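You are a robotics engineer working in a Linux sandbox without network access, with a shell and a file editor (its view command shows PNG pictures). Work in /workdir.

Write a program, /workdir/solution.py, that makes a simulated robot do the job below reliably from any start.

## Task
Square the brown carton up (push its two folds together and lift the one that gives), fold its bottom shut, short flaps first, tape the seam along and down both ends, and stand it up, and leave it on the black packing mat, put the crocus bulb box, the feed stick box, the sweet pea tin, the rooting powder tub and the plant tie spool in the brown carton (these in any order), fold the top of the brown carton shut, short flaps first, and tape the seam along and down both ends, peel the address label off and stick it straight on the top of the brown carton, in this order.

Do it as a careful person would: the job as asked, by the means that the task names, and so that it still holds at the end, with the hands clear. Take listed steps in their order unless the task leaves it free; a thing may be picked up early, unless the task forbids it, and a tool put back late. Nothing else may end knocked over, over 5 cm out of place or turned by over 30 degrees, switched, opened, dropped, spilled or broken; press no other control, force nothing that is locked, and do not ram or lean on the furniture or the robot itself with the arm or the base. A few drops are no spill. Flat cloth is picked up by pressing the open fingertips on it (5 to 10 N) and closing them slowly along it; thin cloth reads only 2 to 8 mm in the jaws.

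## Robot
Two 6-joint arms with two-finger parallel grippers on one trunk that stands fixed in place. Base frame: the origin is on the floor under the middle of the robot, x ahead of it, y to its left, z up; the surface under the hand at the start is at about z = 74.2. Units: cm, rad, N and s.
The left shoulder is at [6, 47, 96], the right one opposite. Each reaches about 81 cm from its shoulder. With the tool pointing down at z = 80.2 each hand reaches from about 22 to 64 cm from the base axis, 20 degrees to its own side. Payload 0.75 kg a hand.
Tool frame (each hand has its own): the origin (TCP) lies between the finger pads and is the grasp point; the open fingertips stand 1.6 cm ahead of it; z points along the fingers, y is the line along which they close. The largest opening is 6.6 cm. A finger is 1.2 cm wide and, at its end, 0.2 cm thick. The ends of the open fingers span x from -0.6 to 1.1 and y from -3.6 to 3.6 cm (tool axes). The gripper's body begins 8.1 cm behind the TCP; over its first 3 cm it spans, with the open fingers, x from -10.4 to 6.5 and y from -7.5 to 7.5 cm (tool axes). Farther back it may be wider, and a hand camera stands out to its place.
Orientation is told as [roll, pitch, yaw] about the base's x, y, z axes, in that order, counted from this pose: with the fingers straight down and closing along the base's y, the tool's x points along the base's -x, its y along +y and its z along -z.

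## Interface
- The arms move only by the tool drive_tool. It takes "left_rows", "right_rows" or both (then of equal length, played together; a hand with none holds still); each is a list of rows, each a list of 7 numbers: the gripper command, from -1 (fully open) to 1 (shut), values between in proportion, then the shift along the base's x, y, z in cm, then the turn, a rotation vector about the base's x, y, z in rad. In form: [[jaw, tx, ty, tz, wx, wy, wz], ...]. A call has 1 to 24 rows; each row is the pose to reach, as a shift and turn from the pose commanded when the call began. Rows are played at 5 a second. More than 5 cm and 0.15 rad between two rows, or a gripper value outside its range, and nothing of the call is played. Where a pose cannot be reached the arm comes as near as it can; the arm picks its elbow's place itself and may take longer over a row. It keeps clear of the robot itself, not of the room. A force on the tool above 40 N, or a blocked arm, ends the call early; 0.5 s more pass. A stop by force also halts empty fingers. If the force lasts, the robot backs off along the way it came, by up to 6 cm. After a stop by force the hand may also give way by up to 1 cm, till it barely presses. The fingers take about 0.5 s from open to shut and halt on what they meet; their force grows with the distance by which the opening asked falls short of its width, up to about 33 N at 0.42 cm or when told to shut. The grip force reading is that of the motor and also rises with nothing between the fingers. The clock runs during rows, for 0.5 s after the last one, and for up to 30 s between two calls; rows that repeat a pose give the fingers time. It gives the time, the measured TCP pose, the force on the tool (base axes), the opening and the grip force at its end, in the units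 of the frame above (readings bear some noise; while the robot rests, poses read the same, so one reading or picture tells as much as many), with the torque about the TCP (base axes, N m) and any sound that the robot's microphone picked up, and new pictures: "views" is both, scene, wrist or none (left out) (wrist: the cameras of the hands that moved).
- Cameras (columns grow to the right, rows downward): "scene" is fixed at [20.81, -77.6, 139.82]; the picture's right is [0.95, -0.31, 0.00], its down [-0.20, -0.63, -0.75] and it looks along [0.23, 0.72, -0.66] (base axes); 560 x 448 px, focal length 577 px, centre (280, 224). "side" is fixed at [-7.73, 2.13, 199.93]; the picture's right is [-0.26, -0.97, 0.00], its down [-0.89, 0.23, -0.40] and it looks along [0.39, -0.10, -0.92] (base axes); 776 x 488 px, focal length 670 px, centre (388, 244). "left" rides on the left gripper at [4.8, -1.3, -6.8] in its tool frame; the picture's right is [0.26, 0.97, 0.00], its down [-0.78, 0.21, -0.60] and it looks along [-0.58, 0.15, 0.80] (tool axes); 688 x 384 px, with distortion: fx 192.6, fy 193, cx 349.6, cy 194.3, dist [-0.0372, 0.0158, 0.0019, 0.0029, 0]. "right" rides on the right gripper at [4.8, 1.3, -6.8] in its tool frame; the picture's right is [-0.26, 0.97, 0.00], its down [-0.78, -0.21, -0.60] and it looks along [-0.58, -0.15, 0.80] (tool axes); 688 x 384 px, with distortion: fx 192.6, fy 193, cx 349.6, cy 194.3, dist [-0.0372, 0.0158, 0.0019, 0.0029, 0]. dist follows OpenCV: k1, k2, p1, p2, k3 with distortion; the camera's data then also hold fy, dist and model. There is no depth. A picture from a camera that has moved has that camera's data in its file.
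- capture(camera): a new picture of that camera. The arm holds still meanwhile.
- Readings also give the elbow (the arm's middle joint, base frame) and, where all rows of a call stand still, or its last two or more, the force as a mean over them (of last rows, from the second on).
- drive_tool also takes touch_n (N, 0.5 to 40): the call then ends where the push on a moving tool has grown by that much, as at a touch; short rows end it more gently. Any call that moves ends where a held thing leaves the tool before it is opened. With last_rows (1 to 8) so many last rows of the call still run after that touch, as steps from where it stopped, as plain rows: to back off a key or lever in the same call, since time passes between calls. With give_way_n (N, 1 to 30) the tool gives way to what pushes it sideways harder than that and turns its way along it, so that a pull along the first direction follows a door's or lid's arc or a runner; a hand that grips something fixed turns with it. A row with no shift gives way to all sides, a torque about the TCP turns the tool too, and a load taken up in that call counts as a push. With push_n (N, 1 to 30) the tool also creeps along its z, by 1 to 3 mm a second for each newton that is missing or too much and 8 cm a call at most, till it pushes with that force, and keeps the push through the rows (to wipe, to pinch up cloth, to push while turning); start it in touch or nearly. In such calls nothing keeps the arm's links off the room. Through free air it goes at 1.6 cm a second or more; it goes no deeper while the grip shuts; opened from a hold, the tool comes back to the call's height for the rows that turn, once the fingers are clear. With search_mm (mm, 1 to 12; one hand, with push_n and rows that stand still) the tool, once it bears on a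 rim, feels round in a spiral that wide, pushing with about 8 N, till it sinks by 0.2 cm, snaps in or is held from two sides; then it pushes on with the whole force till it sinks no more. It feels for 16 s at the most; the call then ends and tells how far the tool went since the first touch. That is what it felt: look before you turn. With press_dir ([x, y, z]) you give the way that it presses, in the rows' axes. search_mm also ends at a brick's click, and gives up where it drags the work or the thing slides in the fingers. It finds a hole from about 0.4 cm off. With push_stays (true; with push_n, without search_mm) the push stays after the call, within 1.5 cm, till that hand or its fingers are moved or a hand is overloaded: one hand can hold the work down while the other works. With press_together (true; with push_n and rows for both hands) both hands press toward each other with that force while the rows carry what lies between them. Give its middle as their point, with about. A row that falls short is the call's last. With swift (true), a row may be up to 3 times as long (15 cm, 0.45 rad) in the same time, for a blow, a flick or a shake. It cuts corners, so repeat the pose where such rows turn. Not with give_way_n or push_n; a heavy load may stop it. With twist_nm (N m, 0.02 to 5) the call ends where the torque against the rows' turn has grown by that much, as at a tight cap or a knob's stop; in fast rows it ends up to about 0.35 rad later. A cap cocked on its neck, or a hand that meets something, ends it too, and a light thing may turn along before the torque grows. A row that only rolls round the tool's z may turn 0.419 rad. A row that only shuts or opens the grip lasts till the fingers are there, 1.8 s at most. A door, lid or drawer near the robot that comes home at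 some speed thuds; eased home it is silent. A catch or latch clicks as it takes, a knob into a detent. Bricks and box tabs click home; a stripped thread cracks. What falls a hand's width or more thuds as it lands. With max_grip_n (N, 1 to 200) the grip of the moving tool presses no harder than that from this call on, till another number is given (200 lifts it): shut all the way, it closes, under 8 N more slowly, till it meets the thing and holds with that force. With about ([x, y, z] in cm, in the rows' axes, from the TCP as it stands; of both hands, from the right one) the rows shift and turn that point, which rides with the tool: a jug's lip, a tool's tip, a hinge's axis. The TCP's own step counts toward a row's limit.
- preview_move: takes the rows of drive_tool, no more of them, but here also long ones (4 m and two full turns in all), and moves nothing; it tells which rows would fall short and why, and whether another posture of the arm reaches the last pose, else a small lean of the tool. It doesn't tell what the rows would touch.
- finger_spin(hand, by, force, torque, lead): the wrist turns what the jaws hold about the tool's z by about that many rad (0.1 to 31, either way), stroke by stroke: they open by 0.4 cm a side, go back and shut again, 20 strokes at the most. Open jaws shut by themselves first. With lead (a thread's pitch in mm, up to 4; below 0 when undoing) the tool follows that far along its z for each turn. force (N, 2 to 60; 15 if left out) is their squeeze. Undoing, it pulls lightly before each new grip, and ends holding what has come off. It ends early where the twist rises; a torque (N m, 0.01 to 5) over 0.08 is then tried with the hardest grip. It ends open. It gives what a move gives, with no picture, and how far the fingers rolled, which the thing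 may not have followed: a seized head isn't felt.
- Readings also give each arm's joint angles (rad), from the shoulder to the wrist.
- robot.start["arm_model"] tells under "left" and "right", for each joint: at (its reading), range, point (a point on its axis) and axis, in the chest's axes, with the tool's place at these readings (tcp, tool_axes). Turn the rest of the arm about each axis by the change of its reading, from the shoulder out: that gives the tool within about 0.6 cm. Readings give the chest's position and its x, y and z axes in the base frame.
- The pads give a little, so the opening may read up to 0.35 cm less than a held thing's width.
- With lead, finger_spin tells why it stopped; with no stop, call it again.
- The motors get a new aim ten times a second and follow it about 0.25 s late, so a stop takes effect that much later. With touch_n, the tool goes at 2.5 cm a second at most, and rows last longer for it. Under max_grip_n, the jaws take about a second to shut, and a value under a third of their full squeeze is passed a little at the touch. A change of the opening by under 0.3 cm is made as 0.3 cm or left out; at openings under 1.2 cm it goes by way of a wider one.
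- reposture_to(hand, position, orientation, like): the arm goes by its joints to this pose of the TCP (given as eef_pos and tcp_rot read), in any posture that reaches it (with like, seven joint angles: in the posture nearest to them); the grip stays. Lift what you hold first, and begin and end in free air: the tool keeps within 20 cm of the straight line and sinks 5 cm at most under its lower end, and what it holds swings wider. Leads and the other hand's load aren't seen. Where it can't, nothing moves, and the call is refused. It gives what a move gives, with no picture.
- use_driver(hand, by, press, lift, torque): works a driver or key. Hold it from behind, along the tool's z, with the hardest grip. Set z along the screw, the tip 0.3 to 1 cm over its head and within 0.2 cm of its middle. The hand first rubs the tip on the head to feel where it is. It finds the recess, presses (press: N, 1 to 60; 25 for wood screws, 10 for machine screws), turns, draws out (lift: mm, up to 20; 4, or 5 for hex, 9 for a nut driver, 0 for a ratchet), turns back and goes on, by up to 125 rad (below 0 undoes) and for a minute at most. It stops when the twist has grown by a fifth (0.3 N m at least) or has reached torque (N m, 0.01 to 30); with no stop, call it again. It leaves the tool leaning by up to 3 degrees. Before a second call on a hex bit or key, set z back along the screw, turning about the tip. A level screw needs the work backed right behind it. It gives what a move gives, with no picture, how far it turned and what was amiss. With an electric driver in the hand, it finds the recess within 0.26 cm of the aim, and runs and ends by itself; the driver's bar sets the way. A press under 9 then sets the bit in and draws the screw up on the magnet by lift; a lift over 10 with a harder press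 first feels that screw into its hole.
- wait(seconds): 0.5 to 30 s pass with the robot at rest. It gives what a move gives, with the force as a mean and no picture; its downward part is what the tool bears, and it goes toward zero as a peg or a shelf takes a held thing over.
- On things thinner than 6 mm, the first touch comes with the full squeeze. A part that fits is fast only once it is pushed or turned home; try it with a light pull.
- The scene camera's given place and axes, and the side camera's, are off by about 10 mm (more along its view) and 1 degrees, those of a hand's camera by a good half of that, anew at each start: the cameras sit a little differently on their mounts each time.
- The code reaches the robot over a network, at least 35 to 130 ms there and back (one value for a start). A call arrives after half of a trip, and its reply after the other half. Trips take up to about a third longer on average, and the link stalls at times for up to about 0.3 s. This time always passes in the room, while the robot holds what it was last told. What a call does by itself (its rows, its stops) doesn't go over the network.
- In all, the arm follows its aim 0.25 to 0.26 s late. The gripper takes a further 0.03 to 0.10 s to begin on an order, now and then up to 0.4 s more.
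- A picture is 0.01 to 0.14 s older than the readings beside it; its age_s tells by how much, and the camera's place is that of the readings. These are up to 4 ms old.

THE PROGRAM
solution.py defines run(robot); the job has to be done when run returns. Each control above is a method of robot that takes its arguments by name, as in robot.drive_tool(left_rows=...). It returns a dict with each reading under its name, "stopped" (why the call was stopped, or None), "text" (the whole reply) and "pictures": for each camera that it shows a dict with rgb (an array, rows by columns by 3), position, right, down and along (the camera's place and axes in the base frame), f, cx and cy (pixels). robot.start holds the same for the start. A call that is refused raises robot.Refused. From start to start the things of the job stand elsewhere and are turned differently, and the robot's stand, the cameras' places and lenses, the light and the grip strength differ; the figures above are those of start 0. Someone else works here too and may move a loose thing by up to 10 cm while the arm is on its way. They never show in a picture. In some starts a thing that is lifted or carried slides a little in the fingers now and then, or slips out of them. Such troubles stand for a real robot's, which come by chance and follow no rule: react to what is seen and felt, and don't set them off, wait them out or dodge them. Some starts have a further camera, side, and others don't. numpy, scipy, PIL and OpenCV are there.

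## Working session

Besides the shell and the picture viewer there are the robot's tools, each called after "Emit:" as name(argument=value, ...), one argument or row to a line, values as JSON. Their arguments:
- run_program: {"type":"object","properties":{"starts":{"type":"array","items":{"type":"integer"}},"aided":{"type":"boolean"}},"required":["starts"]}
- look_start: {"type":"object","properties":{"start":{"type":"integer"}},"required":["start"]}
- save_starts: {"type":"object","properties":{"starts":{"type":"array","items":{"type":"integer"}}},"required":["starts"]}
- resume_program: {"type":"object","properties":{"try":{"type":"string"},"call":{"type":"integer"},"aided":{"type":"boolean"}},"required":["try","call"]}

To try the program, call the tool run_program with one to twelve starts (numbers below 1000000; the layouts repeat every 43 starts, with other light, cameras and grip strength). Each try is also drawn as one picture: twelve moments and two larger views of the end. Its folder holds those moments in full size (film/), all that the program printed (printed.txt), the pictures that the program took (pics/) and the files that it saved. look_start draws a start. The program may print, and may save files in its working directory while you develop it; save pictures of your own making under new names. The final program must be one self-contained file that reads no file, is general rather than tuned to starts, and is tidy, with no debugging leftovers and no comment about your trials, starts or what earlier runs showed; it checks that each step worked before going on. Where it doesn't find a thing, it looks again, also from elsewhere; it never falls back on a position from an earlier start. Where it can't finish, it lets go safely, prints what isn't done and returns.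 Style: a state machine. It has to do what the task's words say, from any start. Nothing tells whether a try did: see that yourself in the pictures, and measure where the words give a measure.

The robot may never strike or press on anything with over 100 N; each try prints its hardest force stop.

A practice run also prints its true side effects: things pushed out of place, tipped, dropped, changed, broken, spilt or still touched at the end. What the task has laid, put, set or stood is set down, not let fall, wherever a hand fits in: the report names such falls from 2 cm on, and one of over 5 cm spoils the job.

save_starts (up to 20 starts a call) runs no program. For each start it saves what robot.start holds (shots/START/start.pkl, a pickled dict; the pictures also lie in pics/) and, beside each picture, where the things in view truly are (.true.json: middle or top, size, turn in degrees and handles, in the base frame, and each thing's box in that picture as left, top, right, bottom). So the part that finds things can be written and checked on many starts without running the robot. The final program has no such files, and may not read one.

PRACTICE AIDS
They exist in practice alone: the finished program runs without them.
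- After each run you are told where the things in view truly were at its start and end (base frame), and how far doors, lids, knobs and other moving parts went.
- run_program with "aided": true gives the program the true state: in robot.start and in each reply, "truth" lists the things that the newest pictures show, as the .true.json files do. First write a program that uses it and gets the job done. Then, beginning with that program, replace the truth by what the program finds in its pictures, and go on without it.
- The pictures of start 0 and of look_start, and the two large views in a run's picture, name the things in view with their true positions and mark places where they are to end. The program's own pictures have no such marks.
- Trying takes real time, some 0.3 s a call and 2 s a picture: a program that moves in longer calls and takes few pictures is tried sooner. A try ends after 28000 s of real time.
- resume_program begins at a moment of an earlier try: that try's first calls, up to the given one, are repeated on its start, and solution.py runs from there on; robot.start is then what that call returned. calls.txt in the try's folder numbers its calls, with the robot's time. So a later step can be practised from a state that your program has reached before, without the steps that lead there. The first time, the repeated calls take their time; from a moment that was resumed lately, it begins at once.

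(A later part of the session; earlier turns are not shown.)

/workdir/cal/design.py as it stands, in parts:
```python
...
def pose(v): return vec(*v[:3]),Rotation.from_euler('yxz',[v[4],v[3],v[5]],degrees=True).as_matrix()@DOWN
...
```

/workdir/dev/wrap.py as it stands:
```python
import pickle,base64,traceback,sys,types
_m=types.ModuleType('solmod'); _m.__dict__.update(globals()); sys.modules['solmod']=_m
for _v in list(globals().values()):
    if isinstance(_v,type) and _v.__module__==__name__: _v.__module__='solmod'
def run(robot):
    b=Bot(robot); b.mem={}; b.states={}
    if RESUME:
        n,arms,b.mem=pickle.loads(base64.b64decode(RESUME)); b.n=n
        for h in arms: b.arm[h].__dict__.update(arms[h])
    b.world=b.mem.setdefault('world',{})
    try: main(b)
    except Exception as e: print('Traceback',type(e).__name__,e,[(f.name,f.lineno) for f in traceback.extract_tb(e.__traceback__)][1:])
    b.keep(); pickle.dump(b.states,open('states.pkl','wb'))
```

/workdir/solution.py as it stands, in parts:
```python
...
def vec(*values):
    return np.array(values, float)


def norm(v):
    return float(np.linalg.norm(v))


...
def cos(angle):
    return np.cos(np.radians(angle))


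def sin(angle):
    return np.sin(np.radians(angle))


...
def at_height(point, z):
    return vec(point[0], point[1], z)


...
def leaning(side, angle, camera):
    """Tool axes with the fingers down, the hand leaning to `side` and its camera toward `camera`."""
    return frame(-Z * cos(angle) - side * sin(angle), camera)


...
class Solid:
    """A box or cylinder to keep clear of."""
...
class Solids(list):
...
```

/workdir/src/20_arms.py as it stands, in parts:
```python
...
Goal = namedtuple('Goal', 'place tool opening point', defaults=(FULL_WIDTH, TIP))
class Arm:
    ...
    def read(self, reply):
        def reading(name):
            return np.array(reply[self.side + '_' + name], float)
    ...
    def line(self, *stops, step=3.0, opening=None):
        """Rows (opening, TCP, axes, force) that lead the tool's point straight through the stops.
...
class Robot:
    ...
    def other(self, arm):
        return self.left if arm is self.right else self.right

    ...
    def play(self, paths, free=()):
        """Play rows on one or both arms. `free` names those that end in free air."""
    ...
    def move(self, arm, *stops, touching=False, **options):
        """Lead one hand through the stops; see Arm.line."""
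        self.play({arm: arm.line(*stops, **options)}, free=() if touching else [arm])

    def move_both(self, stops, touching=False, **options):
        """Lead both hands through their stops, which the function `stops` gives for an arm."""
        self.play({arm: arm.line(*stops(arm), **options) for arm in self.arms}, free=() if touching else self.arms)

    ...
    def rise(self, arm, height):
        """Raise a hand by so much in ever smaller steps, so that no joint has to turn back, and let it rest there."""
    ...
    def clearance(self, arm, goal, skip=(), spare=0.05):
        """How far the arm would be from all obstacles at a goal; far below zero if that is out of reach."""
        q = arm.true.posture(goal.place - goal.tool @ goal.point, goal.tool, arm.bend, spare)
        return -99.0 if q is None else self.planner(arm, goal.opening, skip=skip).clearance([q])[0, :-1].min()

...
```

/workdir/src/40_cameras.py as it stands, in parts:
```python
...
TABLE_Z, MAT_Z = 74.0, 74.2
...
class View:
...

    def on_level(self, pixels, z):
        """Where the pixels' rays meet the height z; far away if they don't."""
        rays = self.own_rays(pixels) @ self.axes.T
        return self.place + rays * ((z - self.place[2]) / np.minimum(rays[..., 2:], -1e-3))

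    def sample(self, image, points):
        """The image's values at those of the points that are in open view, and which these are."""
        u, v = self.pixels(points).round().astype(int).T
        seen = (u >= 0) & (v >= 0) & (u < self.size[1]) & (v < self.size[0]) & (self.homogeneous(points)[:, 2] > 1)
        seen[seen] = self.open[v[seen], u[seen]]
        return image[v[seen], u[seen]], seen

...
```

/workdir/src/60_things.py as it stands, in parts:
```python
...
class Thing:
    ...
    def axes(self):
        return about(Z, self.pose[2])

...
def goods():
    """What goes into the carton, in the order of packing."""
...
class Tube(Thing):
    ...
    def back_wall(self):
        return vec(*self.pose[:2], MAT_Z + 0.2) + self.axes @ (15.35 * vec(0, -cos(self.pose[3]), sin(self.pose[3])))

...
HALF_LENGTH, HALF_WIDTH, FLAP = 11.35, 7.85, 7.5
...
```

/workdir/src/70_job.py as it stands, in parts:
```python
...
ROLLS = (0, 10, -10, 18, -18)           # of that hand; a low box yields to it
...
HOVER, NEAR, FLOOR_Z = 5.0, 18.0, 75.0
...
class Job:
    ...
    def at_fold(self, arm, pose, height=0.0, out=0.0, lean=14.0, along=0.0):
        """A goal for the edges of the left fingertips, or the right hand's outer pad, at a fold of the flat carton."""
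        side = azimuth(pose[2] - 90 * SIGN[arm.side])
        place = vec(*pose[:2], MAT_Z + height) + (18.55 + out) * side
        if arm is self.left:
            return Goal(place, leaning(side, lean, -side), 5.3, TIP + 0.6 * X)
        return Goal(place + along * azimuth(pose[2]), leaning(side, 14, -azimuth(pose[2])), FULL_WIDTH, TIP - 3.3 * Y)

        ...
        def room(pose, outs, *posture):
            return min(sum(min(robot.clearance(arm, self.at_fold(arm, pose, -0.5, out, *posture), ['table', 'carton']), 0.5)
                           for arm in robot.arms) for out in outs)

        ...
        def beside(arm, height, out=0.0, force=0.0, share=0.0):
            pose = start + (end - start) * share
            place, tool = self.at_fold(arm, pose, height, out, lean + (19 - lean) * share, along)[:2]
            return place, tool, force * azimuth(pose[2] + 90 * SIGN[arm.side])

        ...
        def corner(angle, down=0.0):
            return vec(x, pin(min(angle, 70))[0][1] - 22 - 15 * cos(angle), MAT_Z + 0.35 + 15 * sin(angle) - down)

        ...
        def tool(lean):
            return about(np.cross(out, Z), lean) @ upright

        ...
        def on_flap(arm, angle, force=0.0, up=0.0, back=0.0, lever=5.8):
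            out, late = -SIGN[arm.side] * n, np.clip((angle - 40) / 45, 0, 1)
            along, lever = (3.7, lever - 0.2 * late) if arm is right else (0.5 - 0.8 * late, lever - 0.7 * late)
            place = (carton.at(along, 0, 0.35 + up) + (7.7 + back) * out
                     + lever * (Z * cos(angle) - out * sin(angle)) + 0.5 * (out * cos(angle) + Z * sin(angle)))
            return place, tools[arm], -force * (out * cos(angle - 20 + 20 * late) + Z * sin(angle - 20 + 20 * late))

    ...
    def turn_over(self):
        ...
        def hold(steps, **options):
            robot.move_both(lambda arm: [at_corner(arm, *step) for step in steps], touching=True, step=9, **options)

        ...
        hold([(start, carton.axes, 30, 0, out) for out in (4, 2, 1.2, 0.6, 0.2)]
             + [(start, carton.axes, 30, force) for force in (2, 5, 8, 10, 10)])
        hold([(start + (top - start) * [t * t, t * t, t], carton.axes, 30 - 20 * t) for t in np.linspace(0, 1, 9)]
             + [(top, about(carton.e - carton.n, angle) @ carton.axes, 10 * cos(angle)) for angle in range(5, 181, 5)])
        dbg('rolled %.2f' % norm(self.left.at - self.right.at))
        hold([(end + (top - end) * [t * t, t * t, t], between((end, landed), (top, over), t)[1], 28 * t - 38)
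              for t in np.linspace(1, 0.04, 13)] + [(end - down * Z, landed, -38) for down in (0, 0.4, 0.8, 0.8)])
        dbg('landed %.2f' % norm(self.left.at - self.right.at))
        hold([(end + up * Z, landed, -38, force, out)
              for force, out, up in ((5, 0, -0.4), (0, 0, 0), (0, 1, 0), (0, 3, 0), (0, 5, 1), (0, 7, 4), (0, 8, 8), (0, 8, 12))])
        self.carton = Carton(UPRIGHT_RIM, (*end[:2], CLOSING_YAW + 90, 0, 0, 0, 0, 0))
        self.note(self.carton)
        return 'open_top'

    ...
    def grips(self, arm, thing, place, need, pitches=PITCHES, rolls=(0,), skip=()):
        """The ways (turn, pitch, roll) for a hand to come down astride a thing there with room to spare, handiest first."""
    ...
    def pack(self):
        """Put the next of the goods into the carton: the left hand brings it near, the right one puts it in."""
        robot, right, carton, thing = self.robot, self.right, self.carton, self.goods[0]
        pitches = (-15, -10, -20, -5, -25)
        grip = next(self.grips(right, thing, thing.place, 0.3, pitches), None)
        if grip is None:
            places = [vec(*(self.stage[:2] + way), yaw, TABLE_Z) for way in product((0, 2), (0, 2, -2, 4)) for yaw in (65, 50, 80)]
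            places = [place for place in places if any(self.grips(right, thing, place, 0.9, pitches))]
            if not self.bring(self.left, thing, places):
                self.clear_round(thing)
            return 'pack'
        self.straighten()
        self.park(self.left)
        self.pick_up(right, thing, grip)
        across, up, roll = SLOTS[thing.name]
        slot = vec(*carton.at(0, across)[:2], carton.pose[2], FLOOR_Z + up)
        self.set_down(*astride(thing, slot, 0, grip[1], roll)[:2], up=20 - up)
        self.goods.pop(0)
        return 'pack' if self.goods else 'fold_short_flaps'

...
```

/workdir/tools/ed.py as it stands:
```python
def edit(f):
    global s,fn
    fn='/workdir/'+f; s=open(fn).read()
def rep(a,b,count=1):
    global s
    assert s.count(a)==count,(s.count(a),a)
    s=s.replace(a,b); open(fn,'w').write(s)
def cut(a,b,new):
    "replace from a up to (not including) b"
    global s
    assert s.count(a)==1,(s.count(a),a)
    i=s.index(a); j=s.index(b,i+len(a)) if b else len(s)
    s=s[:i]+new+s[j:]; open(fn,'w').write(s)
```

```bash
cd /workdir; grep -h " gripped " runs/*/log.txt runs/*/printed.txt 2>/dev/null | tail -12 | cut -c1-140; grep -h " wall " runs/*/log.txt | grep "^#" | tail -4 | cut -c1-120; awk 'length>125{print FILENAME": "FNR": "$0}' src/*.py | cut -c1-190; grep -n "\.grip\b\|\.push\b" src/*.py dev2/wrap.py tmp/look.py
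```

```text
#96 gripped l[0.  0.1 0.1] F[ 3 -1  2] w6.6 r[0.  0.2 0.1] F[-1 -1  1] w0.2 _[ 41.4 -21.1  74.4] y-91 t0 bbf0 btf0 bw90 lbf0 lw89 rbf0 rw89
#193 gripped l[-0.1  0.1  0.1] F[ 3 -2  0] w6.5 r[ 0.  -0.1 -0. ] F[1 2 0] w0.3 _[39.8 -9.6 74.4] y-90 t0 bbf0 btf0 bw90 lbf0 lw89 rbf0 rw89
#112 gripped l[-0.1  0.  -0. ] F[ 3 -2  1] w6.6 r[-0.2 -0.3 -0. ] F[ 0 -1  1] w0.2 _[ 38.7 -14.7  74.4] y-90 t0 bbf0 btf0 bw90 lbf0 lw89 rbf
#288 gripped l[-0.1  0.1  0. ] F[ 3 -2  2] w6.5 r[ 0.   0.1 -0. ] F[-1 -3  2] w0.3 _[ 39.4 -19.7  74.4] y-90 t0 bbf0 btf0 bw90 lbf0 lw89 rbf
#174 gripped l[ 0.1 -0.   0.1] F[ 3 -2  1] w6.6 r[ 0.1  0.2 -0. ] F[-1 -1  4] w0.2 _[ 36.9 -21.2  74.4] y-89 t0 bbf0 btf0 bw89 fbf0 lbf0 lw9
#362 gripped l[0.2 0.3 0.6] F[ 4 -2  1] w6.6 r[0.1 0.2 0.1] F[-3 -1  4] w0.3 _[ 40.2 -20.9  74.4] y-90 t0 bbf0 btf0 bw89 fbf0 lbf0 lw90 rbf0
#447 gripped l[0.  0.2 0.1] F[ 3 -2  1] w6.5 r[-0.  -0.1 -0.2] F[-1 -1  2] w0.3 _[ 38.6 -10.1  74.4] y-89 t0 bbf0 btf0 bw91 lbf0 lw88 rbf0 r
#109 gripped l[-0.1  0.1  0. ] F[ 2 -2  1] w6.6 r[ 0.   0.1 -0. ] F[-1 -5  3] w0.3 _[ 36.7 -11.7  74.4] y-91 t0 bbf0 btf0 bw89 lbf0 lw90 rbf
#260 gripped r[-0.2  0.1  0. ] F[0 0 1] w0.3 _[ 38.8 -12.   74.4] y-91 t0 bbf0 btf0 bw89 lbf0 lw90 rbf0 rw90
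#57 gripped l[-0.2  0.1 -0. ] F[ 2 -2  0] w6.6 r[-0.1 -0.4  0. ] F[ 0 -2  1] w0.2 _[ 41.5 -10.1  74.4] y-91 t0 bbf0 bw90 fbf0 lbf0 lw89 rbf0
#62 gripped l[-0.4  0.1  0. ] F[ 3 -1  1] w6.6 r[-0.1 -0.   0.2] F[-1  1  5] w0.3 _[41.8 -9.4 74.4] y-90 t0 bbf0 bw89 fbf0 lbf0 lw90 rbf0 rw
#63 gripped l[-0.1  0.   0. ] F[ 2 -1  1] w6.6 r[ 0.1  0.2 -0. ] F[0 2 0] w0.2 _[ 40.7 -10.4  74.4] y-89 t0 bbf0 bw91 fbf0 lbf0 lw88 rbf0 rw
#305 wall l[-0.3  0.   0.3] F[ 4 -3  1] w6.6 r[0.  0.  0.1] F[0 0 0] w0.2 _[31.3 -8.2 79.5] y47 t90 bbf90 btf-39 bw87 ft
#581 wall l[0.2 0.4 0.2] F[ 3 -1  1] w6.6 r[ 0.1 -0.1 -0. ] F[3 3 0] w0.2 _[31.1 -3.6 79.4] y47 t90 bbf90 btf-36 bw87 ft
#239 wall l[0.  0.2 0.1] F[ 2 -2  0] w6.6 r[-0.  0.  0.] F[-2 -1  0] w0.3 _[31.3 -3.7 79.4] y46 t90 bbf90 btf-39 bw87 ft
#391 wall r[-0.1 -0.  -0.2] F[2 1 0] w0.3 _[30.9 -4.  79.4] y46 t90 bbf90 btf-40 bw87 ftf-37 lbf92 ltf0 lw92
src/60_things.py: 160:         return Solid(at_height((self.back_wall[:2] + self.pose[:2]) / 2, 82), (25, 23 + 15 * abs(cos(self.pose[3])), 16), self.axes)
src/60_things.py: 207:             faces.append(ends + (np.outer(cos(angle), Z) - np.outer(sin(angle), out))[:, None] * vec(0, 0, FLAP, FLAP)[:, None])
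src/70_job.py: 8: FOLD_HOLDS = (19, 0.9), (23, 1.1), (19, 0.7)           # left hand's lean, right one's height: the folds give only if pushed between the layers
src/70_job.py: 137:         robot.room['feeder'] = Solids(Solid(self.label.centre + back * self.label.axes[:, 0], (11.8, width, 8), self.label.axes)
src/70_job.py: 195:         robot.move_both(lambda arm: [beside(arm, heights[arm], 0, 4, share) for share in np.linspace(0, 1, 10)], touching=True)
src/70_job.py: 245:         robot.play({left: left.line(*[(pinned + (0.25 + share * 0.4) * Z, leaning(Y, 25 + 13 * share, -Y)) for share in np.linspace(0, 1, 8)]),
src/70_job.py: 250:         robot.move(right, *[(corner(*step),) for step in ((100, 1.3), (110, 1.1), (120, 0.9), (132, 0.8))], step=1, touching=True)
src/70_job.py: 424:         robot.move(left, *[on_flap(left, *step) for step in ((88, 8), (86, 4), (80, 0), (70, 0, 0.5), (60, 0, 1, 1), (50, 0, 2, 2))])
src/70_job.py: 461:               for force, out, up in ((5, 0, -0.4), (0, 0, 0), (0, 1, 0), (0, 3, 0), (0, 5, 1), (0, 7, 4), (0, 8, 8), (0, 8, 12))])
src/70_job.py: 539:         goals = [Goal(tip + HOVER * Z + share * max(0, 3 + 0.15 * grip[1]) * np.cross(tool[:, 1], -Z), tool) for share in (1, 0.5, 0)]
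src/70_job.py: 629:         if self.carton.flat and max(robot.clearance(self.left, self.at_fold(self.left, self.carton.pose, 0, 0.9, lean), others)
src/70_job.py: 633:         hemmed_in = not any(self.grips(self.left, thing, thing.place, 0.3, rolls=ROLLS[:3], skip=[other.name for other in self.goods]))
src/70_job.py: 675:             places = [vec(*(self.stage[:2] + way), yaw, TABLE_Z) for way in product((0, 2), (0, 2, -2, 4)) for yaw in (65, 50, 80)]
src/20_arms.py:42:        self.width, self.grip = float(reading('gripper_width')), float(reading('gripper_force'))
src/20_arms.py:43:        self.push = norm(reading('contact_force'))
```

```bash
cd /workdir; cp -r src src_bak200; cat > tmp/e.py <<'EOF'
exec(open('tools/ed.py').read())
edit('src/20_arms.py')
rep("""        self.width, self.grip = float(reading('gripper_width')), float(reading('gripper_force'))
        self.push = norm(reading('contact_force'))
""","""        self.width = float(reading('gripper_width'))
""")
edit('src/40_cameras.py')
cut("    def on_level(","    def sample(","")
edit('src/60_things.py')
rep("""        return Solid(at_height((self.back_wall[:2] + self.pose[:2]) / 2, 82), (25, 23 + 15 * abs(cos(self.pose[3])), 16), self.axes)
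""","""        middle = at_height((self.back_wall[:2] + self.pose[:2]) / 2, 82)
        return Solid(middle, (25, 23 + 15 * abs(cos(self.pose[3])), 16), self.axes)
""")
rep("""            faces.append(ends + (np.outer(cos(angle), Z) - np.outer(sin(angle), out))[:, None] * vec(0, 0, FLAP, FLAP)[:, None])
""","""            rise = np.outer(cos(angle), Z) - np.outer(sin(angle), out)
            faces.append(ends + rise[:, None] * vec(0, 0, FLAP, FLAP)[:, None])
""")
edit('src/70_job.py')
rep("""FOLD_HOLDS = (19, 0.9), (23, 1.1), (19, 0.7)           # left hand's lean, right one's height: the folds give only if pushed between the layers
""","""FOLD_HOLDS = (19, 0.9), (23, 1.1), (19, 0.7)           # on the flat carton: the left hand's lean, the right one's height
""")
rep("""        robot.room['feeder'] = Solids(Solid(self.label.centre + back * self.label.axes[:, 0], (11.8, width, 8), self.label.axes)
""","""        axes = self.label.axes
        robot.room['feeder'] = Solids(Solid(self.label.centre + back * axes[:, 0], (11.8, width, 8), axes)
""")
rep("""        robot.move_both(lambda arm: [beside(arm, heights[arm], 0, 4, share) for share in np.linspace(0, 1, 10)], touching=True)
""","""        robot.move_both(lambda arm: [beside(arm, heights[arm], 0, 4, share) for share in np.linspace(0, 1, 10)],
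                        touching=True)
""")
rep("""        robot.play({left: left.line(*[(pinned + (0.25 + share * 0.4) * Z, leaning(Y, 25 + 13 * share, -Y)) for share in np.linspace(0, 1, 8)]),
""","""        robot.play({left: left.line(*[(pinned + (0.25 + share * 0.4) * Z, leaning(Y, 25 + 13 * share, -Y))
                                      for share in np.linspace(0, 1, 8)]),
""")
rep("""        robot.move(right, *[(corner(*step),) for step in ((100, 1.3), (110, 1.1), (120, 0.9), (132, 0.8))], step=1, touching=True)
""","""        robot.move(right, *[(corner(*step),) for step in ((100, 1.3), (110, 1.1), (120, 0.9), (132, 0.8))],
                   step=1, touching=True)
""")
rep("""        robot.move(left, *[on_flap(left, *step) for step in ((88, 8), (86, 4), (80, 0), (70, 0, 0.5), (60, 0, 1, 1), (50, 0, 2, 2))])
""","""        easing = (88, 8), (86, 4), (80, 0), (70, 0, 0.5), (60, 0, 1, 1), (50, 0, 2, 2)
        robot.move(left, *[on_flap(left, *step) for step in easing])
""")
rep("""        hold([(end + up * Z, landed, -38, force, out)
              for force, out, up in ((5, 0, -0.4), (0, 0, 0), (0, 1, 0), (0, 3, 0), (0, 5, 1), (0, 7, 4), (0, 8, 8), (0, 8, 12))])
""","""        easing = (5, 0, -0.4), (0, 0, 0), (0, 1, 0), (0, 3, 0), (0, 5, 1), (0, 7, 4), (0, 8, 8), (0, 8, 12)
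        hold([(end + up * Z, landed, -38, force, out) for force, out, up in easing])
""")
rep("""        goals = [Goal(tip + HOVER * Z + share * max(0, 3 + 0.15 * grip[1]) * np.cross(tool[:, 1], -Z), tool) for share in (1, 0.5, 0)]
""","""        aside = max(0, 3 + 0.15 * grip[1]) * np.cross(tool[:, 1], -Z)
        goals = [Goal(tip + HOVER * Z + share * aside, tool) for share in (1, 0.5, 0)]
""")
rep("""        if self.carton.flat and max(robot.clearance(self.left, self.at_fold(self.left, self.carton.pose, 0, 0.9, lean), others)
                                    for lean in (2, 14)) < -0.2:
""","""        left, carton = self.left, self.carton
        if carton.flat and max(robot.clearance(left, self.at_fold(left, carton.pose, 0, 0.9, lean), others)
                               for lean in (2, 14)) < -0.2:
""")
rep("""        hemmed_in = not any(self.grips(self.left, thing, thing.place, 0.3, rolls=ROLLS[:3], skip=[other.name for other in self.goods]))
""","""        loose = [other.name for other in self.goods]
        hemmed_in = not any(self.grips(left, thing, thing.place, 0.3, rolls=ROLLS[:3], skip=loose))
""")
rep("""            places = [vec(*(self.stage[:2] + way), yaw, TABLE_Z) for way in product((0, 2), (0, 2, -2, 4)) for yaw in (65, 50, 80)]
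""","""            places = [vec(*(self.stage[:2] + way), yaw, TABLE_Z)
                      for way in product((0, 2), (0, 2, -2, 4)) for yaw in (65, 50, 80)]
""")
rep("""        robot, right, carton, thing = self.robot, self.right, self.carton, self.goods[0]
""","""        right, carton, thing = self.right, self.carton, self.goods[0]
""")
EOF
python3 tmp/e.py; ./mkfinal; awk 'length>125' solution.py | wc -l; cp solution.py final1.py
```

```text
2206 lines
0
```

Emit:
run_program(
  starts=[25,40,41,42,132,133,134,135,136,137,138,139],
)

```text
start 25: the simulator could not run this start; take another

start 40: the program ran to its end; ended at 1184 s after 661 calls; force stops 0; side effects: none; picture: runs/203_start40/film.png
truly, at the start (base frame, cm): brown carton middle [43.5, -4.5, 74.4], turned -90.0 degrees; black packing mat top [43.5, -12.0, 74.2], turned 90.0 degrees; crocus bulb box middle [32.4, 21.3, 76.0], turned 89.0 degrees; brown carton inside top [39.0, -4.5, 82.0], turned -90.0 degrees; feed stick box middle [41.8, 27.4, 75.2], turned -176.0 degrees; sweet pea tin middle [52.7, 18.4, 75.1], turned 113.0 degrees; rooting powder tub middle [62.7, 20.6, 76.0], turned -83.0 degrees; plant tie spool middle [62.8, 8.8, 76.0], turned -93.0 degrees; address label middle [66.5, -22.0, 81.5], turned -90.0 degrees; brown carton back bottom flap middle [34.6, -19.5, 75.3], turned to 0.0 degrees (shut 90.0, open 0.0); brown carton front bottom flap middle [34.6, -4.5, 74.4], turned to 0.0 degrees (shut 90.0, open 0.0); brown carton left bottom flap middle [35.0, -1.0, 75.0], turned to 0.0 degrees (shut 90.0, open 0.0); brown carton right bottom flap middle [35.0, -23.0, 74.6], turned to -0.0 degrees (shut 90.0, open 0.0); brown carton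 back wall middle [43.5, -19.5, 75.3], turned to 178.0 degrees (shut 90.0, open 0.0); brown carton left wall middle [43.5, -1.0, 75.0], turned to 2.0 degrees (shut 90.0, open 0.0); brown carton right wall middle [43.5, -23.0, 74.6], turned to 2.0 degrees (shut 90.0, open 0.0)
truly, at the end (base frame, cm): brown carton middle [44.5, -8.5, 79.4], turned -165.0 degrees; black packing mat top [43.5, -12.0, 74.2], turned 90.0 degrees; address label middle [42.2, -1.5, 84.7], turned -75.0 degrees; brown carton right top flap middle [35.1, -3.0, 83.8], turned to 95.0 degrees (shut 90.0, open 0.0); brown carton front top flap middle [43.5, -4.8, 84.5], turned to 90.4 degrees (shut 90.0, open 0.0); brown carton back top flap middle [41.0, 2.5, 84.5], turned to 90.5 degrees (shut 90.0, open 0.0); brown carton right wall middle [31.5, -4.1, 79.4], turned to 88.1 degrees (shut 90.0, open 0.0); brown carton back wall middle [40.0, 6.2, 79.4], turned to 91.9 degrees (shut 90.0, open 0.0); brown carton left top flap middle [49.4, 0.7, 83.7], turned to 96.7 degrees (shut 90.0, open 0.0); hanging planter middle [62.0, 36.0, 121.1], turned 90.0 degrees; brown carton left wall middle [53.0, 1.9, 79.4], turned to 88.1 degrees (shut 90.0, open 0.0); red tape gun middle [47.9, -41.2, 76.9], turned 5.0 degrees; leaflet middle [77.9, 7.0, 87.3], turned -90.0 degrees; label feeder middle [69.1, -22.0, 77.7], turned -90.0 degrees
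truly, parts that move: brown carton back bottom flap turns from 90 (shut) to 0 (open) degrees: 0 at the start, -1.7 to 90.6 on the way, 90 at the end; brown carton front bottom flap turns from 90 (shut) to 0 (open) degrees: 0 at the start, 0 to 90.5 on the way, 90 at the end; brown carton left bottom flap turns from 90 (shut) to 0 (open) degrees: 0 at the start, 0 to 159.8 on the way, 89.7 at the end; brown carton right bottom flap turns from 90 (shut) to 0 (open) degrees: -0 at the start, -0 to 158 on the way, 89.7 at the end; brown carton back wall turns from 90 (shut) to 0 (open) degrees: 178 at the start, 45 to 178 on the way, 91.9 at the end; brown carton left wall turns from 90 (shut) to 0 (open) degrees: 2 at the start, 2 to 135 on the way, 88.1 at the end; brown carton right wall turns from 90 (shut) to 0 (open) degrees: 2 at the start, 2 to 135 on the way, 88.1 at the end; brown carton back top flap turns from 90 (shut) to 0 (open) degrees: 0 at the start, -71.1 to 90.5 on the way, 90.5 at the end
seal: a long flap seems to have sprung up

start 41: the program ran to its end; ended at 1240 s after 724 calls; force stops 0; side effects: none; picture: runs/203_start41/film.png
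truly, at the start (base frame, cm): brown carton middle [39.9, -6.7, 74.4], turned -110.0 degrees; black packing mat top [38.5, -12.0, 74.2], turned 90.0 degrees; crocus bulb box middle [31.4, 28.7, 76.0], turned -75.0 degrees; brown carton inside top [35.7, -5.2, 82.0], turned -110.0 degrees; feed stick box middle [39.8, 18.3, 75.2], turned -87.0 degrees; sweet pea tin middle [52.8, 22.1, 75.1], turned 161.0 degrees; rooting powder tub middle [29.7, 18.3, 76.0], turned -88.0 degrees; plant tie spool middle [56.1, 12.3, 76.0], turned -142.0 degrees; address label middle [57.7, -25.3, 81.5], turned -82.0 degrees; brown carton back wall middle [34.7, -20.8, 75.3], turned to 178.0 degrees (shut 90.0, open 0.0); brown carton back top flap middle [43.0, -23.9, 75.3], turned to 0.0 degrees (shut 90.0, open 0.0); brown carton back bottom flap middle [26.3, -17.7, 75.3], turned to 0.0 degrees (shut 90.0, open 0.0); brown carton front top flap middle [48.2, -9.8, 74.4], turned to 0.0 degrees (shut 90.0, open 0.0); brown carton left wall middle [41.1, -3.4, 75.0], turned to 2.0 degrees (shut 90.0, open 0.0); brown carton left top flap middle [49.1, -6.4, 75.0], turned to 0.0 degrees (shut 90.0, open 0.0); brown carton front bottom flap middle [31.5, -3.7, 74.4], turned to 0.0 degrees (shut 90.0, open 0.0)
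truly, at the end (base frame, cm): brown carton middle [42.5, -8.3, 79.4], turned -164.0 degrees; address label middle [39.9, -1.2, 84.7], turned -74.0 degrees; brown carton right top flap middle [33.0, -2.8, 83.9], turned to 92.7 degrees (shut 90.0, open 0.0); brown carton front top flap middle [41.5, -4.6, 84.5], turned to 90.3 degrees (shut 90.0, open 0.0); brown carton back top flap middle [38.8, 2.6, 84.5], turned to 90.4 degrees (shut 90.0, open 0.0); brown carton right wall middle [29.4, -4.0, 79.4], turned to 87.4 degrees (shut 90.0, open 0.0); brown carton left top flap middle [47.3, 0.9, 83.8], turned to 94.9 degrees (shut 90.0, open 0.0); brown carton back wall middle [37.7, 6.3, 79.4], turned to 92.6 degrees (shut 90.0, open 0.0); brown carton left wall middle [50.9, 2.1, 79.4], turned to 87.4 degrees (shut 90.0, open 0.0); hanging planter middle [57.0, 36.0, 121.1], turned 90.0 degrees; label feeder middle [60.1, -25.0, 77.7], turned -82.0 degrees; red tape gun middle [41.9, -43.1, 76.9], turned -1.0 degrees
truly, parts that move: brown carton back wall turns from 90 (shut) to 0 (open) degrees: 178 at the start, 45 to 178 on the way, 92.6 at the end; brown carton back top flap turns from 90 (shut) to 0 (open) degrees: 0 at the start, -69.7 to 90.4 on the way, 90.4 at the end; brown carton back bottom flap turns from 90 (shut) to 0 (open) degrees: 0 at the start, -1.6 to 90.5 on the way, 90 at the end; brown carton front top flap turns from 90 (shut) to 0 (open) degrees: 0 at the start, -72.1 to 90.5 on the way, 90.3 at the end; brown carton left wall turns from 90 (shut) to 0 (open) degrees: 2 at the start, 2 to 135 on the way, 87.4 at the end; brown carton left top flap turns from 90 (shut) to 0 (open) degrees: 0 at the start, -0.8 to 159.4 on the way, 94.9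 at the end; brown carton front bottom flap turns from 90 (shut) to 0 (open) degrees: 0 at the start, 0 to 90.4 on the way, 90 at the end; brown carton left bottom flap turns from 90 (shut) to 0 (open) degrees: 0 at the start, 0 to 158.1 on the way, 89.7 at the end
pack: the sweet pea tin has moved
pack: the sweet pea tin has moved
seal: the tape gun has slid in the hand

start 42: the program ran to its end; ended at 1144 s after 667 calls; force stops 0; side effects: none; picture: runs/203_start42/film.png
truly, at the start (base frame, cm): brown carton middle [41.0, -9.3, 74.4], turned -96.0 degrees; black packing mat top [43.5, -17.0, 74.2], turned 90.0 degrees; crocus bulb box middle [35.0, 11.1, 76.0], turned -65.0 degrees; brown carton inside top [36.5, -8.9, 82.0], turned -96.0 degrees; feed stick box middle [42.0, 26.7, 75.2], turned 10.0 degrees; sweet pea tin middle [59.7, -8.1, 75.3], turned 49.0 degrees; rooting powder tub middle [47.0, 8.1, 76.0], turned -122.0 degrees; plant tie spool middle [56.1, 19.5, 76.0], turned -5.0 degrees; address label middle [66.5, -28.5, 81.5], turned -81.0 degrees; brown carton back wall middle [39.5, -24.3, 75.3], turned to 178.0 degrees (shut 90.0, open 0.0); brown carton back bottom flap middle [30.6, -23.4, 75.3], turned to 0.0 degrees (shut 90.0, open 0.0); brown carton back top flap middle [48.3, -25.1, 75.3], turned to 0.0 degrees (shut 90.0, open 0.0); brown carton front bottom flap middle [32.1, -8.5, 74.4], turned to 0.0 degrees (shut 90.0, open 0.0); brown carton left wall middle [41.3, -5.8, 75.0], turned to 2.0 degrees (shut 90.0, open 0.0); brown carton left bottom flap middle [32.8, -5.0, 75.0], turned to 0.0 degrees (shut 90.0, open 0.0); hanging planter middle [62.0, 31.0, 121.1], turned 90.0 degrees
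truly, at the end (base frame, cm): brown carton middle [45.4, -13.7, 79.4], turned -165.0 degrees; black packing mat top [43.5, -17.0, 74.2], turned 90.0 degrees; address label middle [43.1, -6.7, 84.7], turned -76.0 degrees; brown carton right top flap middle [35.9, -8.1, 83.9], turned to 92.9 degrees (shut 90.0, open 0.0); brown carton front top flap middle [44.4, -10.0, 84.5], turned to 90.3 degrees (shut 90.0, open 0.0); brown carton back top flap middle [41.7, -2.7, 84.5], turned to 90.4 degrees (shut 90.0, open 0.0); brown carton right wall middle [32.2, -9.3, 79.4], turned to 87.4 degrees (shut 90.0, open 0.0); brown carton back wall middle [40.7, 1.0, 79.4], turned to 92.6 degrees (shut 90.0, open 0.0); brown carton left top flap middle [50.2, -4.6, 83.8], turned to 95.1 degrees (shut 90.0, open 0.0); hanging planter middle [62.0, 31.0, 121.1], turned 90.0 degrees; brown carton left wall middle [53.8, -3.4, 79.4], turned to 87.4 degrees (shut 90.0, open 0.0); red tape gun middle [45.8, -43.0, 76.9], turned -7.0 degrees; leaflet middle [77.9, 2.0, 87.3], turned -90.0 degrees; label feeder middle [69.1, -28.1, 77.7], turned -81.0 degrees
truly, parts that move: brown carton back wall turns from 90 (shut) to 0 (open) degrees: 178 at the start, 45 to 178 on the way, 92.6 at the end; brown carton back bottom flap turns from 90 (shut) to 0 (open) degrees: 0 at the start, -2 to 90.5 on the way, 90 at the end; brown carton back top flap turns from 90 (shut) to 0 (open) degrees: 0 at the start, -67.5 to 90.4 on the way, 90.4 at the end; brown carton front bottom flap turns from 90 (shut) to 0 (open) degrees: 0 at the start, 0 to 90.4 on the way, 90 at the end; brown carton left wall turns from 90 (shut) to 0 (open) degrees: 2 at the start, 2 to 135 on the way, 87.4 at the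 end; brown carton left bottom flap turns from 90 (shut) to 0 (open) degrees: 0 at the start, 0 to 156.5 on the way, 89.7 at the end; brown carton front top flap turns from 90 (shut) to 0 (open) degrees: 0 at the start, -71.6 to 90.5 on the way, 90.3 at the end; brown carton left top flap turns from 90 (shut) to 0 (open) degrees: 0 at the start, -0.9 to 159.7 on the way, 95.1 at the end

start 132: the program ran to its end; ended at 1162 s after 690 calls; force stops 0; side effects: none; picture: runs/203_start132/film.png
truly, at the start (base frame, cm): brown carton middle [31.6, 0.5, 74.4], turned -79.0 degrees; black packing mat top [38.5, -7.0, 74.2], turned 90.0 degrees; crocus bulb box middle [35.0, 19.3, 76.1], turned 103.0 degrees; brown carton inside top [27.3, -0.3, 82.0], turned -79.0 degrees; feed stick box middle [33.5, 36.3, 75.2], turned 9.0 degrees; sweet pea tin middle [47.6, 28.1, 75.1], turned 17.0 degrees; rooting powder tub middle [57.7, 8.9, 76.0], turned -31.0 degrees; plant tie spool middle [56.1, -9.3, 76.1], turned 132.0 degrees; address label middle [65.8, -18.9, 81.5], turned -101.0 degrees; brown carton left wall middle [31.0, 4.0, 75.0], turned to 2.0 degrees (shut 90.0, open 0.0); brown carton left top flap middle [39.3, 5.6, 75.0], turned to 0.0 degrees (shut 90.0, open 0.0); brown carton left bottom flap middle [22.6, 2.4, 75.0], turned to 0.0 degrees (shut 90.0, open 0.0); brown carton back bottom flap middle [25.8, -15.9, 75.3], turned to 0.0 degrees (shut 90.0, open 0.0); brown carton back wall middle [34.5, -14.2, 75.3], turned to 178.0 degrees (shut 90.0, open 0.0); brown carton front top flap middle [40.4, 2.2, 74.4], turned to 0.0 degrees (shut 90.0, open 0.0); brown carton front bottom flap middle [22.9, -1.2, 74.4], turned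 to 0.0 degrees (shut 90.0, open 0.0)
truly, at the end (base frame, cm): brown carton middle [42.8, -3.1, 79.4], turned -164.0 degrees; black packing mat top [38.5, -7.0, 74.2], turned 90.0 degrees; address label middle [40.5, 4.0, 84.7], turned -73.0 degrees; brown carton right top flap middle [33.3, 2.3, 83.8], turned to 94.7 degrees (shut 90.0, open 0.0); brown carton front top flap middle [41.8, 0.5, 84.5], turned to 90.3 degrees (shut 90.0, open 0.0); brown carton back top flap middle [39.1, 7.8, 84.5], turned to 90.4 degrees (shut 90.0, open 0.0); brown carton right wall middle [29.6, 1.2, 79.4], turned to 87.5 degrees (shut 90.0, open 0.0); brown carton left top flap middle [47.6, 6.0, 83.8], turned to 94.7 degrees (shut 90.0, open 0.0); brown carton back wall middle [38.0, 11.5, 79.4], turned to 92.5 degrees (shut 90.0, open 0.0); brown carton left wall middle [51.2, 7.2, 79.4], turned to 87.5 degrees (shut 90.0, open 0.0); hanging planter middle [57.0, 41.0, 121.1], turned 90.0 degrees; red tape gun middle [41.6, -35.1, 76.9], turned 3.0 degrees; label feeder middle [68.3, -19.3, 77.7], turned -100.0 degrees
truly, parts that move: brown carton left wall turns from 90 (shut) to 0 (open) degrees: 2 at the start, 2 to 135 on the way, 87.5 at the end; brown carton left top flap turns from 90 (shut) to 0 (open) degrees: 0 at the start, -0.6 to 159.3 on the way, 94.7 at the end; brown carton left bottom flap turns from 90 (shut) to 0 (open) degrees: 0 at the start, 0 to 159.9 on the way, 89.7 at the end; brown carton back bottom flap turns from 90 (shut) to 0 (open) degrees: 0 at the start, -1.8 to 90.5 on the way, 90 at the end; brown carton back wall turns from 90 (shut) to 0 (open) degrees: 178 at the start, 45 to 178 on the way, 92.5 at the end; brown carton front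 top flap turns from 90 (shut) to 0 (open) degrees: 0 at the start, -68.3 to 90.4 on the way, 90.3 at the end; brown carton front bottom flap turns from 90 (shut) to 0 (open) degrees: 0 at the start, 0 to 90.5 on the way, 90 at the end; brown carton back top flap turns from 90 (shut) to 0 (open) degrees: 0 at the start, -72.5 to 90.4 on the way, 90.4 at the end
make_room: the plant tie spool is not where it was

start 133: the program ran to its end; ended at 1306 s after 772 calls; force stops 1, the hardest at 40 N; side effects: none; picture: runs/203_start133/film.png
truly, at the start (base frame, cm): brown carton middle [33.5, -14.1, 74.4], turned -88.0 degrees; black packing mat top [38.5, -17.0, 74.2], turned 90.0 degrees; crocus bulb box middle [31.0, 9.3, 76.1], turned 113.0 degrees; brown carton inside top [29.0, -14.3, 82.0], turned -88.0 degrees; feed stick box middle [39.9, 25.0, 75.2], turned 160.0 degrees; sweet pea tin middle [42.6, 14.3, 75.1], turned 2.0 degrees; rooting powder tub middle [55.3, 1.9, 76.1], turned 94.0 degrees; plant tie spool middle [57.0, -12.5, 76.0], turned -43.0 degrees; address label middle [57.7, -27.8, 81.5], turned -86.0 degrees; brown carton left wall middle [33.4, -10.6, 75.0], turned to 2.0 degrees (shut 90.0, open 0.0); brown carton left bottom flap middle [24.9, -10.9, 75.0], turned to 0.0 degrees (shut 90.0, open 0.0); brown carton front bottom flap middle [24.6, -14.4, 74.4], turned to 0.0 degrees (shut 90.0, open 0.0); brown carton left top flap middle [41.9, -10.3, 75.0], turned to 0.0 degrees (shut 90.0, open 0.0); brown carton front top flap middle [42.4, -13.8, 74.4], turned to 0.0 degrees (shut 90.0, open 0.0); brown carton back wall middle [34.0, -29.1, 75.3], turned to 178.0 degrees (shut 90.0, open 0.0); brown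 carton back bottom flap middle [25.1, -29.4, 75.3], turned to 0.0 degrees (shut 90.0, open 0.0)
truly, at the end (base frame, cm): brown carton middle [42.5, -13.5, 79.4], turned -164.0 degrees; black packing mat top [38.5, -17.0, 74.2], turned 90.0 degrees; address label middle [40.2, -6.2, 84.7], turned -74.0 degrees; brown carton right top flap middle [33.1, -8.0, 84.0], turned to 92.4 degrees (shut 90.0, open 0.0); brown carton front top flap middle [41.5, -9.8, 84.5], turned to 90.4 degrees (shut 90.0, open 0.0); brown carton back top flap middle [39.0, -2.5, 84.5], turned to 90.4 degrees (shut 90.0, open 0.0); brown carton right wall middle [29.5, -9.1, 79.4], turned to 88.3 degrees (shut 90.0, open 0.0); brown carton back wall middle [38.0, 1.2, 79.4], turned to 91.7 degrees (shut 90.0, open 0.0); brown carton left top flap middle [47.4, -4.3, 83.9], turned to 93.9 degrees (shut 90.0, open 0.0); brown carton left wall middle [51.0, -3.1, 79.4], turned to 88.3 degrees (shut 90.0, open 0.0); hanging planter middle [57.0, 31.0, 121.1], turned 90.0 degrees; label feeder middle [60.4, -27.6, 77.7], turned -86.0 degrees; red tape gun middle [48.4, -44.4, 76.9], turned 0.0 degrees
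truly, parts that move: brown carton left wall turns from 90 (shut) to 0 (open) degrees: 2 at the start, 2 to 135 on the way, 88.3 at the end; brown carton left bottom flap turns from 90 (shut) to 0 (open) degrees: 0 at the start, 0 to 158.6 on the way, 89.7 at the end; brown carton front bottom flap turns from 90 (shut) to 0 (open) degrees: 0 at the start, 0 to 90.6 on the way, 90.3 at the end; brown carton left top flap turns from 90 (shut) to 0 (open) degrees: 0 at the start, -0.8 to 158.9 on the way, 93.9 at the end; brown carton front top flap turns from 90 (shut) to 0 (open) degrees: 0 at the start, -71.3 to 90.5 on the way, 90.4 at the end; brown carton back wall turns from 90 (shut) to 0 (open) degrees: 178 at the start, 45 to 178 on the way, 91.7 at the end; brown carton back bottom flap turns from 90 (shut) to 0 (open) degrees: 0 at the start, -1.9 to 90.7 on the way, 90 at the end; brown carton back top flap turns from 90 (shut) to 0 (open) degrees: 0 at the start, -69.8 to 90.4 on the way, 90.4 at the end
seal: the tape does not catch
pack: a finger has landed on the sweet pea tin
pack: the sweet pea tin has moved

start 134: the program ran to its end; ended at 1170 s after 665 calls; force stops 0; side effects: none; picture: runs/203_start134/film.png
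truly, at the start (base frame, cm): brown carton middle [34.9, -6.2, 74.4], turned -96.0 degrees; black packing mat top [38.5, -12.0, 74.2], turned 90.0 degrees; crocus bulb box middle [30.2, 16.4, 76.0], turned -65.0 degrees; brown carton inside top [30.5, -5.8, 82.0], turned -96.0 degrees; feed stick box middle [44.6, 15.3, 75.3], turned 50.0 degrees; sweet pea tin middle [55.5, -7.7, 75.2], turned -153.0 degrees; rooting powder tub middle [55.2, 12.7, 76.0], turned 79.0 degrees; plant tie spool middle [56.0, 2.3, 76.1], turned -165.0 degrees; address label middle [59.4, -24.1, 81.5], turned -99.0 degrees; brown carton back wall middle [33.4, -21.2, 75.3], turned to 178.0 degrees (shut 90.0, open 0.0); brown carton left wall middle [35.2, -2.7, 75.0], turned to 2.0 degrees (shut 90.0, open 0.0); brown carton left bottom flap middle [26.8, -1.9, 75.0], turned to 0.0 degrees (shut 90.0, open 0.0); brown carton back bottom flap middle [24.6, -20.3, 75.3], turned to 0.0 degrees (shut 90.0, open 0.0); brown carton front bottom flap middle [26.0, -5.4, 74.4], turned to 0.0 degrees (shut 90.0, open 0.0); brown carton back top flap middle [42.3, -22.0, 75.3], turned to 0.0 degrees (shut 90.0, open 0.0); brown carton right wall middle [33.1, -24.7, 74.6], turned to 2.0 degrees (shut 90.0, open 0.0)
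truly, at the end (base frame, cm): brown carton middle [42.7, -8.5, 79.4], turned -164.0 degrees; black packing mat top [38.5, -12.0, 74.2], turned 90.0 degrees; address label middle [40.1, -1.5, 84.7], turned -74.0 degrees; brown carton right top flap middle [33.2, -3.0, 83.9], turned to 93.5 degrees (shut 90.0, open 0.0); brown carton front top flap middle [41.7, -4.8, 84.5], turned to 90.3 degrees (shut 90.0, open 0.0); brown carton back top flap middle [39.0, 2.4, 84.5], turned to 90.4 degrees (shut 90.0, open 0.0); brown carton right wall middle [29.6, -4.2, 79.4], turned to 87.5 degrees (shut 90.0, open 0.0); brown carton left top flap middle [47.5, 0.7, 83.8], turned to 94.1 degrees (shut 90.0, open 0.0); brown carton back wall middle [38.0, 6.1, 79.4], turned to 92.5 degrees (shut 90.0, open 0.0); brown carton left wall middle [51.1, 1.9, 79.4], turned to 87.5 degrees (shut 90.0, open 0.0); hanging planter middle [57.0, 36.0, 121.1], turned 90.0 degrees; label feeder middle [62.0, -24.5, 77.7], turned -99.0 degrees; red tape gun middle [49.3, -40.3, 76.9], turned 0.0 degrees
truly, parts that move: brown carton back wall turns from 90 (shut) to 0 (open) degrees: 178 at the start, 45 to 178 on the way, 92.5 at the end; brown carton left wall turns from 90 (shut) to 0 (open) degrees: 2 at the start, 2 to 135 on the way, 87.5 at the end; brown carton left bottom flap turns from 90 (shut) to 0 (open) degrees: 0 at the start, 0 to 160.6 on the way, 89.7 at the end; brown carton back bottom flap turns from 90 (shut) to 0 (open) degrees: 0 at the start, -2.8 to 90.5 on the way, 90 at the end; brown carton front bottom flap turns from 90 (shut) to 0 (open) degrees: 0 at the start, 0 to 90.5 on the way, 90.1 at the end; brown carton back top flap turns from 90 (shut) to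 0 (open) degrees: 0 at the start, -72.7 to 90.4 on the way, 90.4 at the end; brown carton right wall turns from 90 (shut) to 0 (open) degrees: 2 at the start, 2 to 135 on the way, 87.5 at the end; brown carton right top flap turns from 90 (shut) to 0 (open) degrees: -0 at the start, -0.2 to 158.6 on the way, 93.5 at the end

start 135: the program ran to its end; ended at 1206 s after 681 calls; force stops 0; side effects: none; picture: runs/203_start135/film.png
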